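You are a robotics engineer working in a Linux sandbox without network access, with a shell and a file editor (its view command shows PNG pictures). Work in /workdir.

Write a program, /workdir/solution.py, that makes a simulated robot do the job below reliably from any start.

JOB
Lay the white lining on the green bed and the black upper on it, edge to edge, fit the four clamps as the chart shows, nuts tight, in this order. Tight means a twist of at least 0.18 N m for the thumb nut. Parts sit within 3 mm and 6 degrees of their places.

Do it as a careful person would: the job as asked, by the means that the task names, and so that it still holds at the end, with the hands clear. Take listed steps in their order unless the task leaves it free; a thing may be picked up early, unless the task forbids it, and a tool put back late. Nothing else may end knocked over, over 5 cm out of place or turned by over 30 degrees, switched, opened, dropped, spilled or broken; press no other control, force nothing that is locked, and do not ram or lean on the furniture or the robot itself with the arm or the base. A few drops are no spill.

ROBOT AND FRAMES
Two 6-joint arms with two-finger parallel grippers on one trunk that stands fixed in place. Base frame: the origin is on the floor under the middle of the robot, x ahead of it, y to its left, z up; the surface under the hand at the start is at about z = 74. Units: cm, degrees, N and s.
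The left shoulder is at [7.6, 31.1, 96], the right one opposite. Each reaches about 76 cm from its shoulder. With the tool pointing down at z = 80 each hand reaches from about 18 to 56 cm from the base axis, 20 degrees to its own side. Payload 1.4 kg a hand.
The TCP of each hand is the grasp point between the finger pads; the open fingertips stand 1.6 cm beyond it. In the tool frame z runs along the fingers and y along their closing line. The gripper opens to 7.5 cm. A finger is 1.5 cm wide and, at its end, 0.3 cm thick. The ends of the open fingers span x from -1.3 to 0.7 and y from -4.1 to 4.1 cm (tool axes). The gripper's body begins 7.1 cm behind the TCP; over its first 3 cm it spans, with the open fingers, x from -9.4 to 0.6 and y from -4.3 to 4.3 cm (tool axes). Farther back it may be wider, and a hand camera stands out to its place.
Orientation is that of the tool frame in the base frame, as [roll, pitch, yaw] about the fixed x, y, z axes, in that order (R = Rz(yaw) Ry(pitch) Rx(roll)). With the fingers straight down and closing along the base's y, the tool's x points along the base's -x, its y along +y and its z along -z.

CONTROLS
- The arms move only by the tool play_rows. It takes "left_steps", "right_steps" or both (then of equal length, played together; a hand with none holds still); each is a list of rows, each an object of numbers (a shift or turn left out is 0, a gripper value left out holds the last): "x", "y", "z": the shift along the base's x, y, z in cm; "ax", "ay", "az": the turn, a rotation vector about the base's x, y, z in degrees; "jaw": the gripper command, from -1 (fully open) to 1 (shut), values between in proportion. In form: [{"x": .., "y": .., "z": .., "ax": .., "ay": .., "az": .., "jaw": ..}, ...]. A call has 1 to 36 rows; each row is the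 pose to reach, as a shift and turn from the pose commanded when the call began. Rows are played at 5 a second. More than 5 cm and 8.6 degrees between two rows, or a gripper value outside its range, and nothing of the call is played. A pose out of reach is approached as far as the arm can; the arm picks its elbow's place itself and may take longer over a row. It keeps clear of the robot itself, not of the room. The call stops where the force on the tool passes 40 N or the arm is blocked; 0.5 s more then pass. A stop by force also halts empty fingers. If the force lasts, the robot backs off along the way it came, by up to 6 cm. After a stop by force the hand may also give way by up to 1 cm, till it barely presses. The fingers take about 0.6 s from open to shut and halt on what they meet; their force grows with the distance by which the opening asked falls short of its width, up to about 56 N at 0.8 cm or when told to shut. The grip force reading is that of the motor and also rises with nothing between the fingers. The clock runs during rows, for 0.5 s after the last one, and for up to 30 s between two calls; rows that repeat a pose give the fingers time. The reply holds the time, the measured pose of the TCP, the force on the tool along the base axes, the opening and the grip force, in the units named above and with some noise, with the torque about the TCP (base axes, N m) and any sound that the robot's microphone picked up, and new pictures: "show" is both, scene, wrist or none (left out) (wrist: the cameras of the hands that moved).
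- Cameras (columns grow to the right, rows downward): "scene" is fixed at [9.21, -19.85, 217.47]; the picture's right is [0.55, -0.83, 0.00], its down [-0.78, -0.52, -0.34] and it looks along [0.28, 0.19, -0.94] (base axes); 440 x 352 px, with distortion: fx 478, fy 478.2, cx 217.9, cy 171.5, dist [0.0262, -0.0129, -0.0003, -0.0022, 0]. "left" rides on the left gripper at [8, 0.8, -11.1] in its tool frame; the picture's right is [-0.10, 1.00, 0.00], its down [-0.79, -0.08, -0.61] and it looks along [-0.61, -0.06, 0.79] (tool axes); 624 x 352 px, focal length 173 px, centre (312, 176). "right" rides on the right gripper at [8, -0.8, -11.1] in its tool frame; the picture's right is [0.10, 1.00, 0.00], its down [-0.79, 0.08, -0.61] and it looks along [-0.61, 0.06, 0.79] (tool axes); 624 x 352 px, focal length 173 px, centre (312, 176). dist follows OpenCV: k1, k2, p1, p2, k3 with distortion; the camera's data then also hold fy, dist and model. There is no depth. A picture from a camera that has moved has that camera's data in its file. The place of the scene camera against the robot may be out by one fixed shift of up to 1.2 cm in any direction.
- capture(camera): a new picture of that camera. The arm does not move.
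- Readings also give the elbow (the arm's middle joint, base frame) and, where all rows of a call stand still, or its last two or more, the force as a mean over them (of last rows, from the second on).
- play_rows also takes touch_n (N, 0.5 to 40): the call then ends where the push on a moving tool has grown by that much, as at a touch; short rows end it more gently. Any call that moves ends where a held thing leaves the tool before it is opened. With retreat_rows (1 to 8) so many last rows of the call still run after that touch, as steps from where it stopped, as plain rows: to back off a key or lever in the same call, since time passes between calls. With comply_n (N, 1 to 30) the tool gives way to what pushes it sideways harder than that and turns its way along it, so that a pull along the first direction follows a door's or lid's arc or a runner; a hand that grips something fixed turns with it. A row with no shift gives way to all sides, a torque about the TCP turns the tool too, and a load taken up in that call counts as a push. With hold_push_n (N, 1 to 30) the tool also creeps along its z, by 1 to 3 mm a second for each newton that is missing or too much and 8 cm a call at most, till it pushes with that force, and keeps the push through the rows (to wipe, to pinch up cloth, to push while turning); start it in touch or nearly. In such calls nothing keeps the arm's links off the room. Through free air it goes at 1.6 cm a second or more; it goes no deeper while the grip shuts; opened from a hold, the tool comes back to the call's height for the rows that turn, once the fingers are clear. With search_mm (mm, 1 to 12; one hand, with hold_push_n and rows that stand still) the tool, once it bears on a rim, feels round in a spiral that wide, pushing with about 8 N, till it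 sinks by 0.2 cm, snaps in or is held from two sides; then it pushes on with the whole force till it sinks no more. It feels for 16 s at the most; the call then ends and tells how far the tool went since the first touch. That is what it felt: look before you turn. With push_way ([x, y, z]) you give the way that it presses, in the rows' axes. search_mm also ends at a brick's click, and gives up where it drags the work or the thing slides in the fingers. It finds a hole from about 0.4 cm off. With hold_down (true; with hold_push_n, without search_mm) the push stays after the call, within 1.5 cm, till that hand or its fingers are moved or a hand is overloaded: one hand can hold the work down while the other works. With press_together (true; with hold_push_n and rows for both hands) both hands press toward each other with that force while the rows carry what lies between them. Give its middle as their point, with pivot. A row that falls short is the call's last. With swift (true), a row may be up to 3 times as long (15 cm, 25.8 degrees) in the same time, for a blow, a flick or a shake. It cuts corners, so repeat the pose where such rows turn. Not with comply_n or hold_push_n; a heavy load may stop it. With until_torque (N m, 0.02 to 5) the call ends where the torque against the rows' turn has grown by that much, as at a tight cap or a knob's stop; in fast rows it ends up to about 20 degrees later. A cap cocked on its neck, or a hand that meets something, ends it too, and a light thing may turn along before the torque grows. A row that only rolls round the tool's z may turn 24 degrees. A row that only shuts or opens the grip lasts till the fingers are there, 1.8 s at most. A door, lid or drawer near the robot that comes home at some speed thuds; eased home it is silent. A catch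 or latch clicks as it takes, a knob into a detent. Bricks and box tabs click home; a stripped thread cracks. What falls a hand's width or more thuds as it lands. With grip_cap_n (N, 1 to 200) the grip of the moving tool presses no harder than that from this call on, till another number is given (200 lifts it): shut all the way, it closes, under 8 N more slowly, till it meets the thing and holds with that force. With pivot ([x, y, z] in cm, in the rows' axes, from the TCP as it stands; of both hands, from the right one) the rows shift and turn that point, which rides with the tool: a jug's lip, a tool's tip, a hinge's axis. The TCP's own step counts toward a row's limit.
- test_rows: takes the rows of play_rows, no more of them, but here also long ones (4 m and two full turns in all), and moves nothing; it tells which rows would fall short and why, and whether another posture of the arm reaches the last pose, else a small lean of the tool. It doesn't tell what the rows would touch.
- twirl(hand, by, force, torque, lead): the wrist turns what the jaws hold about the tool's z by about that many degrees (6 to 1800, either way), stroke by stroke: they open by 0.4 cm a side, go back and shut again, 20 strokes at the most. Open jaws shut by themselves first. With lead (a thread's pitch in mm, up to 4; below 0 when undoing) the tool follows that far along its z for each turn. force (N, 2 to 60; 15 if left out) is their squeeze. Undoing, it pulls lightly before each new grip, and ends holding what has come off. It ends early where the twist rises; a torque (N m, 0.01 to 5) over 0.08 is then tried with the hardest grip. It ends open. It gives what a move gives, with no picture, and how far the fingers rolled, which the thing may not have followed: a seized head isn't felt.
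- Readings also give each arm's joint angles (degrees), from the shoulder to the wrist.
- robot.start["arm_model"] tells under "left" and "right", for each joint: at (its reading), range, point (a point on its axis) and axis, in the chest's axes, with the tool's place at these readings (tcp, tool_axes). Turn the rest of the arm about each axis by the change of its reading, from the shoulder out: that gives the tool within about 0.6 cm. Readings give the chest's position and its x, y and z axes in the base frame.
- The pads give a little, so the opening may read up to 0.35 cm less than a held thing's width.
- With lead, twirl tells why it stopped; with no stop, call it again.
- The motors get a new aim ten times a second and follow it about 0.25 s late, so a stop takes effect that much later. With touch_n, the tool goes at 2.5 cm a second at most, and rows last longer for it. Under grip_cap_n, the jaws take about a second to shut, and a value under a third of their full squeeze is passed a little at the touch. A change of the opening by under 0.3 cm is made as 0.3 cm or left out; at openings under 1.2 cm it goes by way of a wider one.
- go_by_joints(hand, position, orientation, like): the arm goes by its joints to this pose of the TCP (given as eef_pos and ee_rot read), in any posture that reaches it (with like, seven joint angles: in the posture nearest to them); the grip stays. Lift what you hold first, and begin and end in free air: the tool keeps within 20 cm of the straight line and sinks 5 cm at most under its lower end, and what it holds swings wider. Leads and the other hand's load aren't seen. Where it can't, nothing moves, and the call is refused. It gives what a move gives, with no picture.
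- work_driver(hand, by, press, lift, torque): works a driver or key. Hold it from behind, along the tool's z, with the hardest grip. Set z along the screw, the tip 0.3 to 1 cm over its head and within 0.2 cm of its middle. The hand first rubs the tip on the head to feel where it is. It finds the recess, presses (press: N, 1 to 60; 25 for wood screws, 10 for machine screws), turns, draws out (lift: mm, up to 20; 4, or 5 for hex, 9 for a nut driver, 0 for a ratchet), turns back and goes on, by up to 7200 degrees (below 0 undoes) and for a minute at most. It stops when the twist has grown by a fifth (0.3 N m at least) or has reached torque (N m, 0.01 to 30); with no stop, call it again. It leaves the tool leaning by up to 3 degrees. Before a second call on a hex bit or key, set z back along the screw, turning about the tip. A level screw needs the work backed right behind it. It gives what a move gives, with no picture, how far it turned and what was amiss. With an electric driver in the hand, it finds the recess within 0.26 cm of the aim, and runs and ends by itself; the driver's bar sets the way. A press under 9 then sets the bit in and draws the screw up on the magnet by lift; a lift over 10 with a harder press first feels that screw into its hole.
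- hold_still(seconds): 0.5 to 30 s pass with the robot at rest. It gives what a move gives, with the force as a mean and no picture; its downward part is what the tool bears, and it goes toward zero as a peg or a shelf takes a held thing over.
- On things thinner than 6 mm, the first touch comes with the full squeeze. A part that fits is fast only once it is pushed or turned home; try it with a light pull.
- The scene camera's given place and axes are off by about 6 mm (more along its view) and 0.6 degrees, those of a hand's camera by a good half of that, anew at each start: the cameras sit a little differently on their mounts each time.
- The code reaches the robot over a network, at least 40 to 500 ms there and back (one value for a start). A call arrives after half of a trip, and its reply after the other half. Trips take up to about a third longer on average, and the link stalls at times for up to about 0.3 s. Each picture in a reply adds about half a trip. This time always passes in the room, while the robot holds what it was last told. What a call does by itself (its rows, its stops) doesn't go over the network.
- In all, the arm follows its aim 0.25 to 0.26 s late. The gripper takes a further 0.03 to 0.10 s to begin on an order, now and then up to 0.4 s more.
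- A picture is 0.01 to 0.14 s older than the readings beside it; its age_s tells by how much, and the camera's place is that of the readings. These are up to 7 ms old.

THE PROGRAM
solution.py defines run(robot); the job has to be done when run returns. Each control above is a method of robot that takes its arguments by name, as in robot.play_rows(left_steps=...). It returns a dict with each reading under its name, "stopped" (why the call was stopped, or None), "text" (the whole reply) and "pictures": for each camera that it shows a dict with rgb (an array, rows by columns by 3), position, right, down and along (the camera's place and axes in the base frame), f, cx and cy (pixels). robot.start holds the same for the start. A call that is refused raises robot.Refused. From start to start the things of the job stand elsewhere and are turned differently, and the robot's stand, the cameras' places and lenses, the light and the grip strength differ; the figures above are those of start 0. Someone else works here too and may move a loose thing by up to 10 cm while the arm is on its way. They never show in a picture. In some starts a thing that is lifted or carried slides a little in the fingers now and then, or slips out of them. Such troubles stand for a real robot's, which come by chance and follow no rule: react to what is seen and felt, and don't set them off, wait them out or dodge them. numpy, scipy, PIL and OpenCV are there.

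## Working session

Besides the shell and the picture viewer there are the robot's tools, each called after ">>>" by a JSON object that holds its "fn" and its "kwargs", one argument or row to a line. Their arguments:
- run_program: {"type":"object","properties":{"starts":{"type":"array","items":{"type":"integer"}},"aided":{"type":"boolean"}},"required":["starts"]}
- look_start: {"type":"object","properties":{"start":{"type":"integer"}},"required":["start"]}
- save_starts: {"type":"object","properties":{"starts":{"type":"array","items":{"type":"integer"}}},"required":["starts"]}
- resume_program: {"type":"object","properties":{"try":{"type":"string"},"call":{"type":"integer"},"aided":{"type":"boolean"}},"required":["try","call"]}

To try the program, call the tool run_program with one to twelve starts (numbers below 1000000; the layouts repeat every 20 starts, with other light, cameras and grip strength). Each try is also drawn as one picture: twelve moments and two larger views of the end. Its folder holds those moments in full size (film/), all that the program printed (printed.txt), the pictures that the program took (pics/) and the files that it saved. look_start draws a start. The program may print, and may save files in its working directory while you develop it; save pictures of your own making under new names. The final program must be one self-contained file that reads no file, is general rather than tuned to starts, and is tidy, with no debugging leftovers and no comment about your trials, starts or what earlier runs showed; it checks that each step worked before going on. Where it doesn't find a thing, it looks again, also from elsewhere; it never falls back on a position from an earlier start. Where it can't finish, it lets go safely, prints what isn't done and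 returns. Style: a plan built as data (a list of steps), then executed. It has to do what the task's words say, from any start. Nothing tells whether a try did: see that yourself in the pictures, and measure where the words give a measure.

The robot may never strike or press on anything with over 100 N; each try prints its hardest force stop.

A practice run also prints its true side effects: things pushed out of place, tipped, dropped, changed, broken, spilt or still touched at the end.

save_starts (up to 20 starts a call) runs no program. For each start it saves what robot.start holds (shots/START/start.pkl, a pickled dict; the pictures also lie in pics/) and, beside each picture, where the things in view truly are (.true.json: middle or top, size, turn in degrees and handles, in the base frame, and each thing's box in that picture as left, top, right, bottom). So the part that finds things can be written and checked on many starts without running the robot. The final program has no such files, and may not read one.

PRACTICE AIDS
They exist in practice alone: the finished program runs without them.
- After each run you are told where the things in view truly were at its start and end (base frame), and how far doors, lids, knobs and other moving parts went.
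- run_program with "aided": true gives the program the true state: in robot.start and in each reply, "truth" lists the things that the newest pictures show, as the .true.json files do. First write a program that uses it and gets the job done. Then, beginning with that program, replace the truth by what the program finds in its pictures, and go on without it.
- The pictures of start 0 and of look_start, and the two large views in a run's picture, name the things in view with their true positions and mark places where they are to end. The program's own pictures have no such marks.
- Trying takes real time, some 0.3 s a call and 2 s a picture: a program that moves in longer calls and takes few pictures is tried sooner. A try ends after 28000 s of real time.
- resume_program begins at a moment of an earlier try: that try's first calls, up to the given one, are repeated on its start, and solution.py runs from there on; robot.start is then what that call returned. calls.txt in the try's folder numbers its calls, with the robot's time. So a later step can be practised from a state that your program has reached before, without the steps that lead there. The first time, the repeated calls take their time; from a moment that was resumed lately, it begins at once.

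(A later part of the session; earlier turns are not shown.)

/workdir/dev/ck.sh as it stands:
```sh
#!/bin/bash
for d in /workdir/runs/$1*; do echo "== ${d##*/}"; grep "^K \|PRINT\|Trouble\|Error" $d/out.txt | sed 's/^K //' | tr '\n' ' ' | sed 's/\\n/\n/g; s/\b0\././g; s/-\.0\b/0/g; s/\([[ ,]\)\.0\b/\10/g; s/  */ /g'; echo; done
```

View /tmp/m.png

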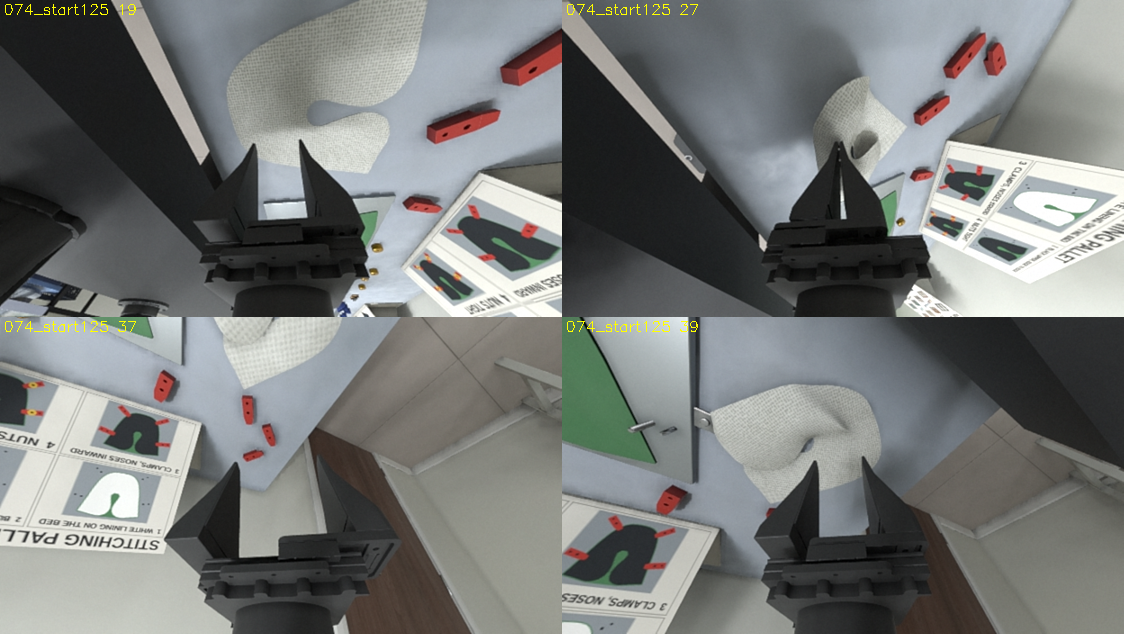

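```bash
cd /workdir && cat dev/xk.py; dev/ck.sh 074 | cut -c1-1000
```

```text
def cstate(name):
    ts=truths(name)
    if not ts: return 'unseen'
    t=ts[0];c=np.array(t['own_corners']);d=c[:,:2]-G['P'][:2]-OWN
    if abs(t['centre'][1]-G['P'][1])>15: return 'off'
    return 'c%.1f,%.1f %s top%.1f'%(*(np.array(t['centre'][:2])-G['P'][:2]-[1,0]),' '.join('%.1f,%.1f'%tuple(v) for v in d),t['top_z']-75.3)
def K(*a): out('K',*a)
wrap(Layer,'pinch',lambda s,r,f,p:K('%s-pinch%s x%.1f p%d g%.2f %s'%(s.cloth.name[0],s.arm.side[0],s.pinch_x,p,s.arm.gap,'' if r else 'FAIL')))
_fc2=fit_cloth
def fit_cloth(view,cloth,guesses,on_bed,from_x=-6):
    r=_fc2(view,cloth,guesses,on_bed,from_x);G['fit']=r;return r
_dd=Layer.draw_down
def dd(s,goal):
    G['aim']=_dd(s,goal);G['fit']=(None,None);return G['aim']
Layer.draw_down=dd
def _to(s,r,goal,*a):
    f,sp=G['fit'];tag='B' if goal[2,3]>PLATE_Z else 'T'
    K(tag+('none' if f is None else '%s t%.0f s%.1f%s'%(rel(f,goal),place_of(inverse(G['aim'])@f)[2]/DEG,sp/DEG,'' if r is not None else '!')))
wrap(Layer,'try_out',_to)
wrap(Layer,'put_down',lambda s,r,*a,**k:K('LAID' if r else 'OFFBED'))
wrap(Layer,'put_back',lambda s,r,*a,**k:K('BACK'))
wrap(Layer,'smooth',lambda s,r,*a,**k:K('SMOOTH'))
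wrap(Layer,'slide',lambda s,r,*a,**k:K('SLIDE'))
wrap(Layer,'inspect',lambda s,r,*a,**k:K('I%s b%.2f [%s]'%(rel(r[0],s.goal),r[1],cstate(s.cloth.name))))
wrap(Layer,'run',lambda s,r,*a,**k:K('@%s L[%s] U[%s]\nK \\n'%(stamp(),cstate('lining'),cstate('upper'))))
== 074_start120
l-pinchl x-6.0 p6 g5.00 FAIL l-pinchl x-6.0 p5 g0.24 T(.65 -.13 -7.1) t-7 s1.6 B(.72 -.47 2.1) t-4 s1.6 B(-.22 .69 -4.2) t-9 s1.2 B(.42 -.70 2.7) t-5 s1.6 B(-.18 .08 -1.8) t-8 s1.2 LAID I(-.05 .06 -1.9) b0.18 [c-.1,.1 -.8,-.5 0,.2 .4,-.4 0,.6 top0.8] SMOOTH I(-.15 -.83 .2) b0.00 [c-.2,-.7 -.3,-.7 -.1,-.7 .1,-1.0 -.1,-.6 top0.4] SLIDE I(-.08 -.68 -.3) b0.00 [c-.1,-.6 -.3,-.6 .1,-.8 .2,-.7 -.1,-.3 top0.4] SLIDE I(-.17 .06 -.4) b0.00 [c-.2,.1 -.3,.1 -.1,0 .1,-.2 -.1,.3 top0.4] SLIDE I(-.01 .01 -.8) b0.00 [c0.0,.1 -.3,0 .1,0 .2,-.1 0,.4 top0.4] @183 t288 w605 L[c0.0,.1 -.3,0 .1,0 .2,-.1 0,.4 top0.4] U[off] 
 u-pinchr x-6.0 p9 g0.38 T(1.28 .12 5.0) t5 s0.4 B(.04 .04 -.5) t4 s0.4 LAID I(.22 .02 -1.0) b0.00 [c0.2,.1 -.2,-.3 .3,0 .3,.1 .1,.5 top0.8] SMOOTH I(.22 .06 -1.2) b0.00 [c0.2,.1 -.2,-.2 .4,-.1 .3,.3 .1,.6 top0.8] @208 t353 w758 L[c0.0,.1 -.3,0 .2,-.1 .3,0 0,.4 top0.4] U[c0.2,.1 -.2,-.2 .4,-.1 .3,.3 .1,.6 top0.8] 
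 
== 074_start122
l-pinchl x-6.0 p6 g0.26 T(.73 -.64 -5.8) t-6 s2.0 B(.51 -1.45 2.0) t-3 s2.4 B(.62 .78 -13.5) t-17 s-1.6! BACK OFFBED l-pinchl x-6.0 p5 g0.24 T(.83 .02 -3.2) t-3 s1.6 B(.76 -.78 0) t-3 s2.0 B(-.71 .05 -.7) t-4 s1.6 B(.56 .02 3.2) t-0 s1.6 B(-.03 -.25 .2) t-1 s1.6 LAID I(.12 .27 -3.3) b0.19 [c0.1,0 -.5,-.5 0,.1 .5,-.5 .2,.6 top0.8] SMOOTH I(.07 .55 -3.0) b0.00 [c0.1,.4 -.5,.2 .5,0 .5,.6 -.1,1.0 top0.4] SLIDE I(.03 -.10 -.1) b0.00 [c0.0,-.1 -.1,0 -.1,-.2 .2,-.4 0,0 top0.4] @120 t318 w652 L[c0.0,-.1 -.1,0 -.1,-.2 .2,-.4 0,0 top0.4] U[off] 
 u-pinchr x-6.0 p9 g0.36 T(.93 1.80 4.5) t5 s3.2! BACK u-pinchr x-6.0 p11 g0.41 T(.52 .45 1.6) t2 s1.2 B(.43 -.25 .1) t2 s0.8 B(.12 -.06 -.8) t1 s1.2 B(.10 .12 -.4) t0 s1.2 B(.11 -.03 -.1) t1 s1.2 LAID I(.24 -.18 -.1) b0.00 [c0.2,-.2 .1,-.4 0,0 .5,-.3 .3,.1 top1.1] SMOOTH I(.28 -.20 -.2) b0.00 [c0.2,-.2 .1,-.4 .2,-.1 .5,-.2 .3,.1 top1.0] SLIDE I(.13 -.10 .1) b0.00 [c0.1,-.1 0,-.2 0,0 .4,0 .1,.2 top1.0] @194 t505 w1137 L[c-.1,0 -.2,.2 -.1,-.1 .1,-.3 -.1,.1 top0.3] U[c0.1,-.1 0,-.2 0,0 .4,0 .1,.2 top1.0] 
 
== 074_start123
l-pinchl x-6.0 p6 g0.27 T(1.33 -.11 -14.8) t-15 s1.2! BACK l-pinchl x-6.0 p5 g0.27 T(.62 -.32 -9.3) t-9 s1.6 B(.74 -.27 1.8) t-7 s1.6 B(-.27 .45 -3.0) t-10 s1.2 B(.11 -.02 0) t-9 s1.2 LAID I(.29 -.13 1.4) b0.15 [c0.2,0 -.3,-.3 0,.4 .5,-.7 .4,.4 top0.9] SMOOTH I(.14 -.31 .6) b0.00 [c0.1,-.2 0,-.3 .1,-.2 .3,-.5 .2,-.1 top0.3] SLIDE I(.12 -.11 .2) b0.00 [c0.1,0 0,-.1 .1,0 .2,-.3 .2,.1 top0.4] SLIDE I(-.10 -.16 .3) b0.00 [c-.1,-.1 -.2,-.1 -.1,0 0,-.3 0,0 top0.4] SLIDE I(.01 -.05 .3) b0.00 [c0.0,.1 -.2,0 0,.1 .1,-.2 0,.2 top0.4] @179 t330 w699 L[c0.0,.1 -.2,0 0,.1 .1,-.2 0,.2 top0.4] U[off] 
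 u-pinchr x-6.0 p9 g0.34 T(.29 1.50 18.5) t18 s3.6! BACK u-pinchr x-6.0 p11 g0.38 T(.80 .34 6.5) t6 s0 B(.52 -.53 .2) t6 s0.4 B(.08 .09 -.3) t6 s0.4 LAID I(.24 -.01 0) b0.00 [c0.2,0 0,-.2 .1,.1 .4,-.2 .2,.3 top1.1] SMOOTH I(.25 -.03 .2) b0.00 [c0.2,0 .1,-.2 .2,.1 .4,-.2 .2,.2 top0.9] SLIDE I(.03 -.01 .8) b0.00 [c0.0,0 -.1,-.1 -.1,.2 .2,-.2 0,.2 top0.9] @257 t505 w1155 L[c-.2,.1 -.3,.1 -.3,.1 -.1,-.2 -.1,.1 top0.3] U[c0.0,0 -.1,-.1 -.1,.2 .2,-.2 0,.2 top0.9] 
 
== 074_start125
l-pinchl x-5.8 p6 g0.18 Tnone BACK raise Trouble("the %s doesn't keep its place" % self.cloth.name) <run_path>.Trouble: the lining doesn't keep its place 
== 074_start129
l-pinchl x-6.0 p6 g0.27 T(.28 -.48 -6.8) t-7 s1.6 B(.95 -.33 2.9) t-3 s1.6 B(.42 .53 -10.9) t-15 s-.8 B(-.07 -.18 7.6) t-5 s1.6 B(-.18 -.26 2.7) t-6 s1.6 LAID I(-.13 -.16 1.9) b0.05 [c-.2,0 -.4,-.1 -.7,.4 -.1,-.7 .1,.2 top0.8] SMOOTH I(-.42 -1.27 6.0) b0.00 [c-.5,-1.1 .2,-.4 -1.7,-.2 -.7,-2.4 0,-1.7 top0.6] SLIDE I(-.02 -.04 1.3) b0.00 [c-.1,.1 -.2,0 -.4,.3 0,-.5 .1,.2 top0.6] @98 t193 w385 L[c-.1,.1 -.2,0 -.4,.3 0,-.5 .1,.2 top0.6] U[off] 
 u-pinchr x-6.0 p9 g0.36 T(.84 -.27 1.3) t1 s0.4 B(.54 .18 .8) t2 s0.4 B(.10 .01 .2) t2 s0.4 LAID I(.32 .12 0) b0.00 [c0.3,.1 .3,0 .1,.3 .3,-.2 .4,.2 top0.9] SMOOTH I(.33 .13 .2) b0.00 [c0.3,.1 .4,.1 .2,.1 .3,0 .4,.1 top0.7] SLIDE I(.18 .14 .3) b0.00 [c0.2,.1 .2,.1 .1,.1 .2,0 .2,.2 top0.7] @158 t291 w639 L[c-.2,.1 -.3,.2 -.4,.2 -.1,-.4 -.1,.2 top0.4] U[c0.2,.1 .2,.1 .1,.1 .2,0 .2,.2 top0.7] 
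 
== 074_start132
l-pinchl x-5.5 p6 g5.00 FAIL l-pinchl x-5.2 p5 g0.27 T(.53 -1.51 -1.9) t-2 s2.4 Bnone BACK OFFBED l-pinchl x-6.0 p7 g0.27 T(.95 .40 2.2) t2 s2.0 Bnone BACK OFFBED l-pinchl x-5.8 p6 g0.27 T(.99 -.32 -6.1) t-6 s1.6 B(.55 .09 -.7) t-6 s1.2 LAID I(.63 .55 -4.1) b0.08 [c0.5,.3 -.3,-.3 .8,.3 1.0,.3 .6,1.3 top1.0] SMOOTH I(.54 1.33 -6.7) b0.00 [c0.5,1.1 -.9,.2 1.4,.4 1.2,1.8 .2,2.5 top0.6] SLIDE I(.15 .24 -1.4) b0.00 [c0.1,.1 -.1,0 0,.1 .4,-.1 .2,.5 top0.6] SLIDE I(.08 .12 -.5) b0.00 [c0.0,0 0,0 -.2,.2 .2,-.2 .2,.3 top0.6] @178 t335 w688 L[c0.0,0 0,0 -.2,.2 .2,-.2 .2,.3 top0.6] U[off] 
 u-pinchr x-6.0 p9 g0.36 T(.66 -.06 1.5) t2 s0.4 B(.60 .11 .6) t2 s0.4 B(.01 -.01 -.2) t2 s0.4 LAID I(.22 .14 -1.3) b0.03 [c0.2,.1 -.1,-.3 .2,.1 .3,0 .2,.6 top1.1] SMOOTH I(.27 .07 -.7) b0.00 [c0.2,.1 0,-.2 .3,0 .3,.1 .2,.4 top0.9] SLIDE I(.09 -.07 .4) b0.00 [c0.0,0 0,-.1 0,0 .1,-.1 .1,.2 top0.9] @223 t423 w910 L[c-.1,-.1 0,.1 -.3,.1 .1,-.4 .1,0 top0.4] U[c0.0,0 0,-.1 0,0 .1,-.1 .1,.2 top0.9] 
 
== 074_start133
l-pinchl x-6.0 p6 g5.01 FAIL l-pinchl x-6.0 p5 g0.28 T(.49 -.28 -5.9) t-6 s1.6 B(-.06 .07 1.4) t-4 s1.6 LAID I(.05 .45 -1.8) b0.19 [c0.0,.3 -.4,0 -.2,.7 .4,-.5 .3,.5 top0.7] SMOOTH I(-.01 -.14 .9) b0.00 [c0.0,0 -.1,.1 0,0 .2,-.4 .2,0 top0.3] SLIDE I(-.23 -.33 1.4) b0.00 [c-.3,-.2 -.2,0 -.4,0 -.1,-.8 0,-.3 top0.3] SLIDE I(-.00 -.04 1.2) b0.00 [c0.0,.1 -.1,.2 -.2,.3 .1,-.4 .2,0 top0.5] @136 t261 w507 L[c0.0,.1 -.1,.2 -.2,.3 .1,-.4 .2,0 top0.5] U[off] 
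 u-pinchr x-6.0 p9 g0.36 T(.88 .14 3.5) t3 s0.4 B(.48 -.12 .6) t4 s0.4 B(-.12 -.07 .2) t4 s0.8 B(.02 .14 1.4) t5 s0.4 B(-.07 .31 0) t4 s0.4 B(.16 .14 0) t4 s0.4 B(-.09 .09 -.3) t4 s0.8 LAID I(.02 .09 .8) b0.00 [c0.0,.2 -.1,0 -.2,.3 0,-.1 .1,.4 top0.9] SMOOTH I(.04 .08 .7) b0.00 [c0.0,.1 -.1,0 -.1,.2 0,0 .1,.3 top0.8] @178 t380 w827 L[c0.0,.1 .1,.4 -.2,.3 .2,-.5 .3,-.1 top0.3] U[c0.0,.1 -.1,0 -.1,.2 0,0 .1,.3 top0.8] 
 
== 074_start134
l-pinchl x-6.0 p6 g0.27 T(1.60 -1.32 2.4) t2 s-2.0! BACK l-pinchl x-6.0 p5 g0.27 T(.79 -.25 -4.0) t-4 s2.0 Bnone BACK OFFBED l-pinchl x-6.0 p7 g0.27 T(.67 -.22 -4.3) t-4 s2.4 B(.28 -.12 2.0) t-2 s2.4 LAID I(.26 .50 -2.2) b0.23 [c0.2,.4 -.4,-.2 0,.7 .5,-.2 .5,1.0 top1.1] SMOOTH I(.19 -.18 .4) b0.00 [c0.1,-.1 -.1,-.3 .1,.1 .4,-.5 .4,.2 top0.9] SLIDE I(-.02 .09 -.7) b0.00 [c0.0,.1 -.3,0 0,.1 .2,-.2 .2,.5 top0.9] @133 t250 w515 L[c0.0,.1 -.3,0 0,.1 .2,-.2 .2,.5 top0.9] U[off] 
 u-pinchr x-6.0 p9 g0.35 T(.11 1.54 16.9) t17 s3.6! BACK u-pinchr x-6.0 p11 g0.37 T(.84 .29 .2) t0 s0.4 B(.29 -.11 3.6) t4 s0.8 B(.00 -.10 .1) t3 s0.8 LAID I(.19 -.09 -.3) b0.00 [c0.1,0 -.4,-.3 .1,.1 .4,-.1 .1,.6 top1.0] SMOOTH I(.23 -.08 -.8) b0.00 [c0.2,0 -.2,-.2 .4,-.2 .4,0 .1,.4 top0.8] @181 t362 w790 L[c0.0,.1 -.3,-.1 .1,0 .2,-.1 .1,.3 top0.4] U[c0.2,0 -.2,-.2 .4,-.2 .4,0 .1,.4 top0.8] 
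 PRINT Trying another way, as the right arm can't reach [ 28. -24. 79.]. 
== 074_start137
l-pinchl x-6.0 p6 g0.26 T(.47 -.61 -6.4) t-6 s2.0 B(.45 -.08 1.1) t-5 s1.6 LAID I(.39 .25 -1.4) b0.15 [c0.4,.2 0,-.2 .3,.4 .6,-.3 .5,.6 top0.9] SMOOTH I(.31 -.62 -.5) b0.00 [c0.3,-.5 .1,-.5 .5,-.7 .5,-.6 .3,-.3 top0.3] SLIDE I(-.10 -.05 -.7) b0.00 [c-.1,0 -.3,0 .2,-.3 .1,0 -.1,.3 top0.3] @76 t153 w283 L[c-.1,0 -.3,0 .2,-.3 .1,0 -.1,.3 top0.3] U[off] 
 u-pinchr x-6.0 p9 g5.04 FAIL u-pinchr x-6.0 p11 g4.97 FAIL u-pinchr x-6.0 p10 g0.36 T(.21 -1.04 -12.0) t-12 s-2.8! BACK u-pinchr x-6.0 p9 g0.39 Tnone BACK u-pinchr x-6.0 p11 g0.36 T(1.77 1.23 -18.2) t-18 s0! BACK u-pinchr x-6.0 p10 g0.38 T(.60 -.56 -13.9) t-14 s-2.4! BACK u-pinchr x-6.0 p9 g0.36 T(1.14 .19 -12.0) t-12 s-1.2 B(-.34 -.73 3.5) t-7 s-2.8 B(-.15 -.35 2.2) t-6 s-3.2 B(-.00 .15 -.1) t-6 s-3.2 B(.07 .10 .3) t-6 s-3.2 LAID I(.29 -.12 .6) b0.13 [c0.4,-.1 .6,.8 .5,-.8 .6,-.5 .6,.4 top1.3] SMOOTH I(.39 -.09 .4) b0.00 [c0.4,-.1 .7,.9 .6,-.8 .6,-.3 .6,.1 top1.1] SLIDE I(.28 -.07 .5) b0.00 [c0.3,-.1 .6,.9 .4,-.8 .4,-.3 .5,.2 top1.1] @223 t510 w1156 L[c-.2,0 -.4,0 0,-.2 0,0 -.3,.3 top0.2] U[c0.3,-.1 .6,.9 .4,-.8 .4,-.3 .5,.2 top1.1] 
 
== 074_start139
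l-pinchl x-6.0 p6 g0.24 Tnone BACK l-pinchl x-6.0 p5 g0.27 T(.75 -.21 -4.5) t-5 s1.6 B(.41 -.15 -.2) t-4 s0.8 LAID I(.26 -.12 .2) b0.00 [c0.2,.1 -.3,-.2 .2,.1 .5,-.3 .3,.5 top0.7] SMOOTH I(.01 -.92 1.5) b0.00 [c0.0,-.8 0,-.5 -.1,-.7 .1,-1.2 .1,-.7 top0.4] SLIDE I(-.16 -.10 -.1) b0.00 [c-.2,0 -.4,.2 0,-.2 0,-.1 -.2,.3 top0.4] SLIDE I(-.05 .04 0) b0.00 [c-.1,.1 -.2,.3 0,0 .1,-.1 -.1,.3 top0.4] @120 t233 w462 L[c-.1,.1 -.2,.3 0,0 .1,-.1 -.1,.3 top0.4] U[off] 
 u-pinchr x-6.0 p9 g0.31 Tnone BACK u-pinchr x-5.8 p11 g0.41 Tnone BACK u-pinchr x-6.0 p10 g0.37 T(1.50 .50 5.9) t6 s2.0 B(-.22 -.20 .2) t5 s1.2 B(-.22 -.02 -.2) t5 s1.2 B(-.01 .10 0) t5 s1.2 LAID I(.08 .09 .5) b0.06 [c0.0,.2 -.3,-.1 -.3,.6 .4,0 .1,.6 top1.2] SMOOTH I(.13 .03 -.1) b0.00 [c0.1,.1 -.2,0 -.1,.4 .4,.1 .1,.5 top1.0] @191 t428 w957 L[c-.1,.1 -.2,.3 .1,-.1 .1,-.1 -.1,.3 top0.3] U[c0.1,.1 -.2,0 -.1,.4 .4,.1 .1,.5 top1.0] 
 PRINT Trying another way, as the left arm finds no free way to [23. -4. 81.]. raise Trouble("the %s arm finds no free way to %s" % (arm.side, goal[:3, 3].round())) <run_path>.Trouble: the left arm finds no free way to [ 25. -16. 79.] 
```

```bash
cd /workdir && wc -l src/*.py && cp -r src src_ctx12 && cat src/50_bench.py
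```

```text
   237 src/10_geometry.py
   271 src/20_arm.py
   272 src/30_vision.py
   218 src/32_parts.py
   184 src/40_motion.py
   252 src/50_bench.py
   376 src/60_cloth.py
   180 src/70_parts.py
   371 src/75_fitter.py
    39 src/90_plan.py
  2400 total


# ---------------------------------------------------------------- the bench

# Places of the hand from the middle of its own shoulder line: x, y outward, z, yaw outward, pitch.
LOOKOUTS = [(30, 19, 96, 0, 0), (36, 19, 100, -30, 10), (28, 24, 100, -50, 15),
            (38, 30, 100, 30, 15)]
PARK = (27, 45, 96, 0, 0)
# The same in the pallet's frame.
PALLET_VIEWS = [(0, 10, 90, -10, 0), (-3, 8, 84, -80, 0), (3, 11, 82, -110, 0),
                (-4, -4, 84, -120, 15), (-9, 7, 82, -40, 0), (-6, -3, 83, 45, 15)]


def stance(arm, x, y, z, yaw, pitch):
    return tool_pose([x, arm.sign * y, z], arm.sign * yaw * DEG, pitch * DEG)


class Bench:
    """What is known of the things on the table, and the looks and ways that rest on it."""

    def __init__(self, rig):
        self.rig = rig
        self.arms = list(rig.arms.values())
        self.pallet = self.chart = None
        self.bare_spots = []
        self.laid = []
        self.loose = []
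        self.fitted = []
        self.held = {}
        self.may_have_fallen = set()

    def seat(self, index, z):
        return self.pallet @ flat_pose(SEATS[index], z)

    def floor(self, point):
        """The height of what a part stands on at this place."""
        local = apply(inverse(self.pallet), point)
        for polygon, z in ((BED, BED_Z + 0.5), (PLATE, PLATE_Z)):
            if depth_inside(polygon, [local])[0] > 0:
                return z
        return TABLE_Z

    def fitted_solids(self):
        return [apply(self.seat(index, PLATE_Z + CLAMP.height * (kind is NUT)), kind.corners)
                for kind, index in self.fitted]

    def obstacles(self, apart_from=None):
        """The convex things on the table, each as its corners."""
        solids = self.fitted_solids() + [apply(part.frame, part.kind.corners)
                                         for part in self.loose if part is not apart_from]
        if self.chart is not None:
            solids.append(apply(self.chart, CHART))
        if self.pallet is not None:
            solids += [apply(self.pallet, prism(polygon, TABLE_Z - 1, top)) for polygon, top in
                       ((PLATE, PLATE_Z), (BRACKETS, PLATE_Z), (BED, BED_Z + 0.65))]
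            solids += [apply(self.seat(index, PLATE_Z), prism(circle(0.3, 8) - [x, 0], 0, top))
                       for index in range(len(SEATS))
                       for x, top in ((0, STUD_TOP_Z - PLATE_Z), (PIN_BEHIND_STUD, 1.7))]
        return solids

    def clearance(self, frames, points, apart_from=None, floors=None):
        """For each frame, how near these points of it come to anything; 3 or more counts as 3.

        Given the floor that each frame stands on, only what rises above that floor counts.
        """
        world = points @ frames[:, :3, :3].transpose(0, 2, 1) + frames[:, None, :3, 3]
        gaps = np.full(world.shape[:2], 3.0)
        if floors is None:
            gaps, floors = np.minimum(gaps, world[..., 2] - TABLE_Z), np.zeros(len(frames))
        for solid in self.obstacles(apart_from):
            near = ((world > solid.min(0) - 3) & (world < solid.max(0) + 3)).all(-1)
            near[solid[:, 2].max() < floors + 0.3] = False
            if near.any():
                faces = spatial.ConvexHull(solid).equations
                outside = (world[near] @ faces[:, :3].T + faces[:, 3]).max(1)
                gaps[near] = np.minimum(gaps[near], outside)
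        return gaps.min(1)

    def way(self, arm, goal, attempt=0):
        """Poses that lead to the goal through free air, by joints, drawn back where needed."""
        def drawn_back(tool):
            radius = np.clip(arm.radius(tool[:3, 3]), 28, 38)
            position = arm.points[0] + radius * arm.outward(tool[:3, 3])
            return tool_pose([*position[:2], TRUNK[2] + 3], yaw_of(tool))

        start, points = arm.tool, hand_points(arm.gap)
        if arm in self.held:
            kind, held = self.held[arm]
            points = np.vstack([points, apply(held, kind.corners)])
        needed = min(1.5, self.clearance(np.array([start, goal]), points).min() - 0.3)
        ways = []
        for stops in ([], [shifted(start, 2 * UP), shifted(goal, 2 * UP)], [drawn_back(goal)],
                      [drawn_back(start)], [drawn_back(start), drawn_back(goal)])[2 * attempt:]:
            joints = np.vstack([arm.joints, arm.postures(np.array(stops + [goal]))])
            if not (arm.margin(joints[1:]) > DEG).all():
                continue
            poses = [arm.true_chain(between_joints)[0] for first, last in zip(joints, joints[1:])
                     for between_joints in np.linspace(
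                         first, last, 2 + int(np.abs(last - first).max() / (7 * DEG)))[1:]]
            poses[-1] = goal
            close_set = [tool for first, last in zip([start] + poses, poses)
                         for tool in between(first, last, 1.0)]
            if self.clearance(np.array(close_set), points).min() > needed:
                ways.append((np.sum(~arm.reaches(np.array(poses), arm.gap, DEG)), poses))
                if not ways[-1][0]:
                    break
        if not ways:
            raise Trouble("the %s arm finds no free way to %s" % (arm.side, goal[:3, 3].round()))
        return min(ways, key=lambda way: way[0])[1]

    def travel(self, arm, goal, **options):
        """Takes one hand to a goal, with the other out of its way."""
        goals = {arm: goal}
        for other in self.arms:
            park = stance(other, *PARK)
            if other is not arm and np.linalg.norm(difference(park, other.tool)[:3]) > 8:
                self.travel_both({other: park})
        self.travel_both(goals, **options)

    def travel_both(self, goals, **options):
        for attempt in range(3):
            if self.rig.go_both({arm: self.way(arm, goal, attempt) for arm, goal in goals.items()},
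                                stride=4.5, **options):
                return
        raise Trouble("a hand is stopped on its way")

    def landmarks(self, covered):
        return [Body(self.pallet @ pose(BED_Z * UP), BED_OUTLINE, "green",
                     check=green_beside(-1) if covered else None),
                Body(self.pallet @ pose(PLATE_Z * UP), PLATE_OUTLINE, "steel")]

    def look(self, arm, view=None, covered=False, pressing=False):
        """A view from where the hand is. What it shows of the pallet calibrates a free arm."""
        view = view or self.rig.view(arm)
        if self.chart is not None:
            view.hide(apply(self.chart, CHART))
        if pressing:
            view.covariance = view.covariance + np.diag([0.15 ** 2] * 3 + [(0.4 * DEG) ** 2] * 3)
        marks = self.landmarks(covered or bool(self.laid))
        expected = view.camera, view.covariance
        if len(arm.sightings) < 3:
            fit(view, marks[:1], (10, 6, 4))
            view.covariance = expected[1]
        seen, information = fit(view, marks, (4, 3, 2.5))
        matched = sum(mark.matched for mark in marks)
        if matched <= max(15, 0.6 * sum(mark.good.sum() for mark in marks)):
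            view.camera, view.covariance = expected
        elif not pressing:
            arm.sightings.append((arm.joints, arm.play, seen, information))
            arm.calibrate()
        return view

    def sight_bed(self, arm):
        """The view from here and the bed's pose in it, by the arm's own readings; or None."""
        self.rig.see_fingers(arm, self.rig.view(arm))
        view = self.rig.view(arm)
        place = find_flat(view, view.tint("green"), BED, BED_Z, view.tool[:2, 3], 40)
        if place is not None:
            bed = Body(flat_pose(place, BED_Z), BED_OUTLINE, "green",
                       np.r_[3, 3, 2, 5 * DEG, 5 * DEG, 10 * DEG])
            fit(view, [bed], (12, 8, 5, 3), move_camera=False)
            if bed.match > 0.7 and bed.matched > 50:
                return view, bed.frame

    def find_pallet(self):
        """Finds the pallet with both hands. From then on all poses are as the pallet has them."""
        for lookout in LOOKOUTS:
            self.travel_both({arm: stance(arm, *lookout) for arm in self.arms},
                             gap=FULL_GAP, show="wrist")
            sights = {arm: self.sight_bed(arm) for arm in self.arms}
            if all(sights.values()):
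                break
        else:
            raise Trouble("the pallet isn't in sight")
        first, second = (bed for _, bed in sights.values())
        self.pallet = flat_pose(place_of(nudged(first, difference(second, first) / 2)), 0)
        for arm, (view, bed) in sights.items():
            view.camera = self.pallet @ pose(BED_Z * UP) @ inverse(bed) @ view.camera
            self.look(arm, view)

    def calibrate(self, side):
        """Looks at the bare pallet from postures like those of the work to come."""
        arm = self.rig.arms[side]
        for view in PALLET_VIEWS:
            goal = arm.eased(self.pallet @ stance(arm, *view))
            self.travel(arm, goal, gap=FULL_GAP, show="wrist")
            if len(arm.finger_sightings) < 4:
                self.rig.see_fingers(arm, self.rig.view(arm))
            self.look(arm)
        if len(arm.sightings) < 4:
            raise Trouble("the %s hand doesn't see the pallet clearly" % arm.side)

    def overlook(self, attempt=0):
        """A view of the far half of the table from each hand; other attempts look from elsewhere."""
        aside, yaw = [(25, 0), (32, 15), (18, -15)][attempt % 3]
        self.travel_both({arm: arm.eased(shifted(stance(arm, 42, aside, 97, yaw, 25),
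                                                 [0, self.pallet[1, 3], 0]))
                          for arm in self.arms}, gap=FULL_GAP, show="wrist")
        return [self.look(arm) for arm in self.arms]

    def find_chart(self):
        for attempt in range(3):
            self.chart = find_chart(self.overlook(attempt), self.pallet)
            if self.chart is not None:
                return
        raise Trouble("the chart isn't in sight")

    def notice(self, view):
        """Brings the list of loose parts up to date with what this view shows."""
        for solid in self.fitted_solids():
            view.hide(solid)
        unseen, found = self.loose[:], []
        for kind, fallen in ((CLAMP, CLAMP.fallen), (NUT, [NUT_ON_RIM])):
            kinds = [kind] + fallen * (kind in self.may_have_fallen)
            for readings in find_parts(view, kinds, self.floor):
                twins = [part for part in unseen
                         if part.kind.upright is kind and part.is_at(readings[0].position, 2.5)]
                unseen = [part for part in unseen if part not in twins]
                part = likeliest(readings, view, twins[0] if twins else None)
                if part.sure or not any(part.is_at(spot, 3) for spot in self.bare_spots):
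                    found.append(part)
        self.loose = found + [part for part in unseen if not part.in_plain_sight(view)]

    def forget(self, position):
        """Notes that what looked like a part from afar is none."""
        self.bare_spots.append(position)
        self.loose = [part for part in self.loose if part.sure or not part.is_at(position, 3)]

    def search(self, attempt):
        """Looks over the far and the near half of the table for loose parts."""
        for view in self.overlook(attempt):
            self.notice(view)
        if attempt:
            self.bare_spots = []
            lookout = LOOKOUTS[attempt % len(LOOKOUTS)]
            self.travel_both({arm: stance(arm, *lookout) for arm in self.arms}, show="wrist")
            for arm in self.arms:
                self.notice(self.look(arm))

    def stand_clear(self):
        """Sets down whatever a hand still holds, and takes both hands away from the work."""
        for arm in self.arms:
            try:
                if arm.grip > 5 and arm.gap > 0.15:
                    below = shifted(arm.aim, (TABLE_Z + TIP - arm.tool[2, 3]) * UP)
                    self.rig.play({arm: between(arm.aim, below, 1.0)}, touch_n=8)
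                    self.rig.relax(arm, gap=arm.gap + 2)
                if arm.tool[2, 3] < STUD_TOP_Z + 4:
                    self.rig.play({arm: between(arm.aim, shifted(arm.aim, 4 * UP), 1.0)})
                self.travel_both({arm: stance(arm, *PARK)})
            except (Trouble, self.rig.robot.Refused) as trouble:
                print("The %s hand stays where it is, as %s." % (arm.side, trouble))
```

```bash
cd /workdir && cat src/60_cloth.py
```

```text
# ---------------------------------------------------------------- the cloths

PINCH_GAP, RELEASE_GAP = 4.0, 5.0
PINCH_GRIP = 20
PINCHES, LAYS = 8, 10
SMOOTHING_PUSH, SLIDING_PUSH = 3.5, 1.5
HEEL_X, THROAT_X = CLOTH[:, 0].max(), CLOTH[-1, 0]
BED_VIEWS = [(1, 1, 86, -15, 0), (2, 4, 88, -45, 0)]


def splayed(angle):
    """The cloth's outline with each wing turned outward about the throat, its middle kept."""
    x, y = (CLOTH - [THROAT_X, 0]).T
    return CLOTH + angle * np.column_stack([5.5 - np.abs(y), np.sign(y) * x])


def fit_cloth(view, cloth, guesses, on_bed, from_x=-6):
    """The cloth's pose near one of these and the splay of its wings, from its edges behind from_x.

    Gives None for both if the edges aren't there.
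    """
    check = green_beside(1) if on_bed and cloth is LINING else None

    def fitted(start, splay, reaches):
        outline = flat_outline(splayed(splay), 0.4, cloth.thickness,
                               lambda points: points[:, 0] > from_x)
        body = Body(start, outline, cloth.on_bed if on_bed else cloth.on_table,
                    flat_spread(3, 0.2), check=check)
        fit(view, [body], reaches, move_camera=False)
        return body, splay

    def closest(fits):
        return max(fits, key=lambda result: result[0].closeness)

    best, _ = closest(fitted(guess @ pose(cloth.thickness * UP), 0.7 * DEG, (10, 7, 4, 3))
                      for guess in guesses)
    best, splay = closest(fitted(best.frame, splay, (8, 4, 3, 2.5))
                          for splay in np.arange(-3.2, 3.7, 0.4) * DEG)
    if best.closeness < max(20, 0 if check else 0.35 * best.in_view):
        return None, None
    return flat_pose(place_of(best.frame), guesses[0][2, 3]), splay


def bare_share(view, cloth, frame):
    """How much of a band inside the toe's edge shows what lies below, as a tuck lets it."""
    points, tangents = along_edges(CLOTH, 0.4)
    band = points + tangents[:, ::-1] * [-1, 1]
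    pixels, _ = view.project(apply(frame, at_height(band, cloth.thickness)))
    shown = view.shows(pixels)
    green, pale = (view.sample(image, pixels[shown, None])
                   for image in (view.tint("green"), 12 + view.channels["pale"]))
    bare = ((green > 0.17) | (pale > 2 * np.median(pale)))[band[shown, 0] < -2]
    return bare.sum() / max(len(bare), 1)


def round_about(frame):
    return [shifted(frame, [*shift, 0]) for shift in [(0, 0), *circle(1.5, 6)]]


def turned_about(frame, x, yaw):
    """The frame turned about this point on its own x axis."""
    return frame @ flat_pose([x, 0, yaw], 0) @ pose([-x, 0, 0])


def cloth_miss(frame, goal):
    """How far the cloth's outline lies from where it would at the goal, at the most."""
    outline = at_height(CLOTH, 0)
    return np.linalg.norm((apply(frame, outline) - apply(goal, outline))[:, :2], axis=1).max()


def lies_at(frame, goal, within):
    """Whether the cloth's middle is this near its goal, and no edge is much farther off."""
    return (np.hypot(*difference(goal, frame)[:2]) < within
            and cloth_miss(frame, goal) < within + 0.25)


class Layer:
    """Lays a cloth on the bed. Pinched across the toe it hangs flat, and goes down heel first."""

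    def __init__(self, bench, cloth):
        self.bench, self.rig, self.cloth = bench, bench.rig, cloth
        self.goal = bench.pallet @ pose(UP * (BED_Z + LINING.thickness * len(bench.laid)))
        self.frame = self.rest = None
        self.arm = self.yaw = self.pinch_x = self.pinch_y = None
        self.offset = self.way_back = self.drawn = None

    def hand(self, frame, x, z, tilt=0.0, y=0.0):
        """The tool with its fingertips over this point of a cloth, swung toward the heel."""
        tips = nudged(tool_pose([x, y, z], self.yaw), [0, 0, 0, 0, -tilt * DEG, 0])
        return frame @ tips @ inverse(FINGERTIPS)

    def skewed(self, frame):
        return turned_about(frame, self.pinch_x, np.sign(self.yaw) * self.cloth.skew)

    def seek(self, view, middle, reach):
        view.hide(apply(self.bench.pallet, prism(PLATE, TABLE_Z, BED_Z)))
        place = find_flat(view, view.tint(self.cloth.on_table), CLOTH, TABLE_Z, middle, reach)
        if place is not None:
            return fit_cloth(view, self.cloth, round_about(flat_pose(place, TABLE_Z)), False)[0]

    def find(self):
        """Finds the cloth on the table, and a free place on that side to put it back."""
        for lookout in LOOKOUTS:
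            self.bench.travel_both({arm: stance(arm, *lookout) for arm in self.bench.arms},
                                   gap=FULL_GAP, show="wrist")
            for arm in self.bench.arms:
                frame = self.seek(self.bench.look(arm), [38, arm.sign * 30], 30)
                if frame is not None:
                    side = np.sign((inverse(self.bench.pallet) @ frame)[1, 3])
                    self.rest = self.bench.pallet @ pose([-3.5, side * 30.5, TABLE_Z])
                    return frame
        raise Trouble("the %s isn't in sight" % self.cloth.name)

    def choose_pinch(self, frame):
        """Sets the arm, the way that it faces, and the pinch as near the toe as it reaches.

        If no pinch can take the cloth to the bed, one will do that takes it to a handier place.
        """
        self.pinch_y = 0
        arms = sorted(self.bench.arms, key=lambda arm: arm.radius(frame[:3, 3]))
        for goal, self.pinch_x, self.arm, way in itertools.product(
                (self.goal, self.rest), np.arange(-6, -3.9, 0.25), arms, (-1, 1)):
            self.yaw = way * self.arm.sign * 90 * DEG
            poses = np.array([self.hand(self.skewed(frame), self.pinch_x, z) for z in (0, 3)])
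            self.way_back = self.arm.reaches(poses, PINCH_GAP).all() and self.stages(frame)
            if self.way_back and self.stages(goal):
                return self.arm, self.yaw
        raise Trouble("the %s is out of reach" % self.cloth.name)

    def hover(self, frame, **options):
        choice = self.choose_pinch(frame)
        self.bench.travel(self.arm, self.arm.eased(self.hand(frame, self.pinch_x + 2, 6)),
                          gap=PINCH_GAP, **options)
        return choice

    def approach(self):
        """Brings a hand over the cloth's toe; gives the cloth's pose as it is seen from there."""
        frame = self.find()
        for _ in range(6):
            choice = self.hover(frame, show="wrist")
            view = self.bench.look(self.arm)
            seen, _ = fit_cloth(view, self.cloth, round_about(frame), False)
            if seen is None:
                seen = self.seek(view, frame[:2, 3], 14)
            elif cloth_miss(seen, frame) < 2 and self.choose_pinch(seen) == choice:
                return seen
            frame = self.find() if seen is None else seen
        raise Trouble("the %s doesn't keep its place" % self.cloth.name)

    @property
    def holds(self):
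        return 0.15 < self.arm.gap < 0.6

    def pinch(self, frame, push):
        """Pinches up a fold across the toe, and peels the cloth off till it hangs."""
        arm, x, frame = self.arm, self.pinch_x, self.skewed(frame)
        self.offset = np.zeros(3)
        self.rig.go(arm, self.hand(frame, x, 3), self.hand(frame, x, 0.6), gap=PINCH_GAP)
        self.rig.stay(arm, hold=7, hold_push_n=push)
        self.pinch_y = (inverse(frame) @ arm.tool @ FINGERTIPS)[1, 3]
        self.rig.stay(arm, hold=1, hold_push_n=push, gap=0, grip_cap_n=PINCH_GRIP)
        if self.holds:
            self.rig.go(arm, self.hand(frame, x, 2), self.hand(frame, x + 1, 4, 5), stride=1.5)
        if not self.holds:
            self.rig.relax(arm)
            self.let_go()
            return False
        self.rig.go(arm, self.hand(frame, x + 5, 10, 20), self.way_back[0])
        return self.holds

    @property
    def fold_x(self):
        return self.pinch_x + PINCH_GAP / 2

    def stages(self, frame):
        """The tool's poses that lay the cloth down at this frame; None if they are out of reach."""
        length, tools = HEEL_X - self.fold_x, []
        last_x, last_z = self.cloth.release
        for x, z, tilt in [(HEEL_X - 0.3, length + 2.5, 35), (HEEL_X - 0.3, length + 1.2, 35),
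                           (HEEL_X - 0.3, length - 1, 35), (6, length - 4, 32),
                           (1.5, length - 6, 30), (self.fold_x + last_x, last_z, 25)]:
            choices = [self.hand(frame, x, z, less, self.pinch_y) for less in range(tilt, 0, -5)]
            choices += [self.arm.leaned(choices[0], lean * DEG) for lean in range(5, 31, 5)]
            good = self.arm.reaches(np.array(choices), 0)
            if not good.any():
                return None
            tools.append(choices[good.argmax()])
        return tools

    def draw_down(self, goal):
        """Sets the heel of the hanging cloth down, and draws the rest out to lie at the goal.

        Allows for how it hangs off true, as far as the arm reaches. Gives the frame aimed at;
        None if the goal is out of reach, and then the cloth goes back to where it came from.
        """
        for share in (1, 0.5, 0):
            aim = goal @ flat_pose(share * self.offset, 0)
            self.drawn = self.stages(aim)
            if self.drawn:
                break
        else:
            aim, self.drawn = None, self.way_back
        self.rig.go(self.arm, *self.drawn[:2], hold=2)
        self.rig.trim(self.arm, self.drawn[1] @ FINGERTIPS, FINGERTIPS, within=0.12, tries=1,
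                      hold=2)
        self.rig.go(self.arm, *self.drawn[2:], stride=1.2, show="wrist")
        return aim

    def take_up(self):
        self.rig.go(self.arm, *self.drawn[4::-1], stride=2.5)

    def let_go(self):
        self.rig.open_slowly(self.arm, RELEASE_GAP, 6)
        self.rig.stay(self.arm, hold=1)
        self.rig.go(self.arm, shifted(self.arm.tool, 3 * UP), stride=1.0)

    def try_out(self, goal, leeway, share):
        """Draws the cloth down, and learns this share of how it hangs from where its wings lie.

        Gives the pose that they show; None if they lie awry by more than the leeway allows.
        """
        aim = self.draw_down(goal)
        if aim is None or not self.holds:
            return None
        on_bed = goal[2, 3] > PLATE_Z
        guesses = [turned_about(aim @ pose([x, 0, 0]), self.fold_x, yaw * DEG) for x in (0, 1.2)
                   for yaw in (range(-16, 17, 4) if on_bed else range(-40, 41, 4))]
        view = self.bench.look(self.arm, covered=on_bed)
        seen, splay = fit_cloth(view, self.cloth, guesses, on_bed, from_x=2.5)
        if seen is None:
            return None
        offset = place_of(inverse(seen) @ aim)
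        self.offset += share * (offset - self.offset)
        fair = (abs(offset[2]) < leeway * self.cloth.allowed_twist
                and abs(splay - 0.7 * DEG) < leeway * 2 * DEG)
        return seen if fair else None

    def put_down(self, leeway):
        """Lays the hanging cloth and takes it up again till it comes down in its place."""
        goal = self.goal
        for layer in self.bench.laid:
            goal = nudged(goal, 0.75 * difference(layer.frame, self.goal) * [1, 1, 0, 0, 0, 1])
        goal = goal @ flat_pose(np.sign([-1, -self.yaw, -self.yaw]) * self.cloth.spring, 0)
        for attempt in range(LAYS):
            seen = self.try_out(goal, leeway, 0.8 if attempt < 2 else 0.55)
            if seen is None:
                break
            if lies_at(seen, goal, self.cloth.allowed_miss + 0.02 * attempt):
                self.let_go()
                return True
            if attempt < LAYS - 1:
                self.take_up()
        self.put_back()
        for layer in self.bench.laid[:]:
            self.bench.laid.remove(layer)
            layer.settle(layer.inspect()[0])
        return False

    def put_back(self):
        if self.holds:
            self.take_up()
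            self.draw_down(self.rest)
        self.let_go()

    def lay(self):
        """Takes the cloth from the table to the bed, once a pinch has it hanging fair."""
        for attempt in range(PINCHES):
            leeway = 1 + 0.3 * max(attempt - 3, 0)
            frame = self.approach()
            if not self.pinch(frame, self.cloth.pushes[attempt % len(self.cloth.pushes)]):
                continue
            if self.try_out(frame, leeway, 0.9) is None:
                self.put_back()
                continue
            self.take_up()
            if self.put_down(1.5 * leeway):
                return
        raise Trouble("the %s can't be brought onto the bed" % self.cloth.name)

    def lay_anew(self, frame):
        """Takes the cloth up from the bed, so that its toe hangs free, and lays it again."""
        self.hover(frame)
        if self.pinch(frame, self.cloth.pushes[0]) and not self.put_down(1.5):
            self.lay()

    def inspect(self):
        """The pose of the cloth on the bed, seen from above, and how much its toe leaves bare."""
        self.arm = min(self.bench.arms,
                       key=lambda arm: arm.radius(self.goal[:3, 3]) - 3 * (arm is self.arm))
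        for place in BED_VIEWS:
            tool = self.arm.eased(self.bench.pallet @ stance(self.arm, *place))
            self.bench.travel(self.arm, tool, gap=FULL_GAP, show="wrist")
            view = self.bench.look(self.arm, covered=True)
            frame, _ = fit_cloth(view, self.cloth, round_about(self.goal), True)
            if frame is not None:
                return frame, bare_share(view, self.cloth, frame)
        raise Trouble("the %s doesn't lie flat on the bed" % self.cloth.name)

    def press(self, frame, x, gap, push):
        """Presses the fingertips on the laid cloth, one on each side of its middle line."""
        arm = self.arm
        for pitch in sorted(np.arange(-20, 41, 5) * DEG, key=abs):
            tool = frame @ tool_pose([x, 0, self.cloth.thickness], 0, pitch) @ inverse(FINGERTIPS)
            if arm.reaches(np.array([shifted(tool, z * UP) for z in (-2, 3)]), FULL_GAP).all():
                break
        self.bench.travel(arm, shifted(tool, 3 * UP), gap=gap)
        self.rig.go(arm, shifted(tool, 0.8 * UP))
        self.rig.trim(arm, tool, within=0.15, tries=2)
        self.rig.press(arm, tool, push)

    def lift_off(self):
        self.rig.relax(self.arm)
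        tool = self.arm.tool
        self.rig.go(self.arm, shifted(tool, 0.6 * UP), shifted(tool, 3 * UP), stride=1.0)

    def smooth(self, frame):
        """Strokes out the ridge that the pinch leaves along the toe."""
        for x, gap, spread in self.cloth.strokes:
            self.press(frame, x, gap, SMOOTHING_PUSH)
            self.rig.open_slowly(self.arm, gap + spread, 4)
            self.lift_off()

    def slide(self, frame, goal):
        """Slides the cloths on the bed under the fingertips, till the top one lies at the goal.

        A pressing hand's camera is out of true, so only the changes in its pictures count.
        """
        self.press(frame, 1, FULL_GAP, SLIDING_PUSH)
        seen, untrue = frame, None
        for _ in range(5):
            view = self.bench.look(self.arm, covered=True, pressing=True)
            seen, _ = fit_cloth(view, self.cloth, [seen], True)
            if seen is None:
                break
            untrue = seen @ inverse(frame) if untrue is None else untrue
            step = difference(untrue @ goal, seen)
            step *= np.abs(step) > [0.07, 0.07, 1, 1, 1, 0.9 * DEG]
            if not step.any():
                break
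            tips = nudged(seen, 0.8 * step) @ inverse(seen) @ self.arm.tool @ FINGERTIPS
            self.rig.trim(self.arm, tips, FINGERTIPS, LEVEL_WRIST, within=0.06, tries=7)
        self.lift_off()

    def settle(self, frame):
        """Slides what lies on the bed till its layers are about their place; notes where."""
        below = {layer: inverse(frame) @ layer.frame for layer in self.bench.laid}
        goal = self.goal
        for offset in below.values():
            goal = goal @ flat_pose(-place_of(offset) / 2, 0)
        for within in (0.11, 0.14, 0.17, 0.2, 0.22, 0.24):
            if lies_at(frame, goal, within):
                break
            self.slide(frame, goal)
            frame, _ = self.inspect()
        for layer, offset in below.items():
            layer.frame = frame @ offset
        self.frame = frame
        self.bench.laid.append(self)

    def run(self):
        self.lay()
        for tries_left in (2, 1, 0):
            self.smooth(self.inspect()[0])
            frame, bare = self.inspect()
            if bare < (0.1 if tries_left else 0.25):
                break
            if not tries_left:
                raise Trouble("the toe of the %s won't lie flat" % self.cloth.name)
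            if not self.bench.laid:
                self.lay_anew(frame)
        self.settle(frame)
        for layer in self.bench.laid:
            if not lies_at(layer.frame, self.goal, 0.3):
                print("The %s may be more than 3 mm from its place." % layer.cloth.name)
```

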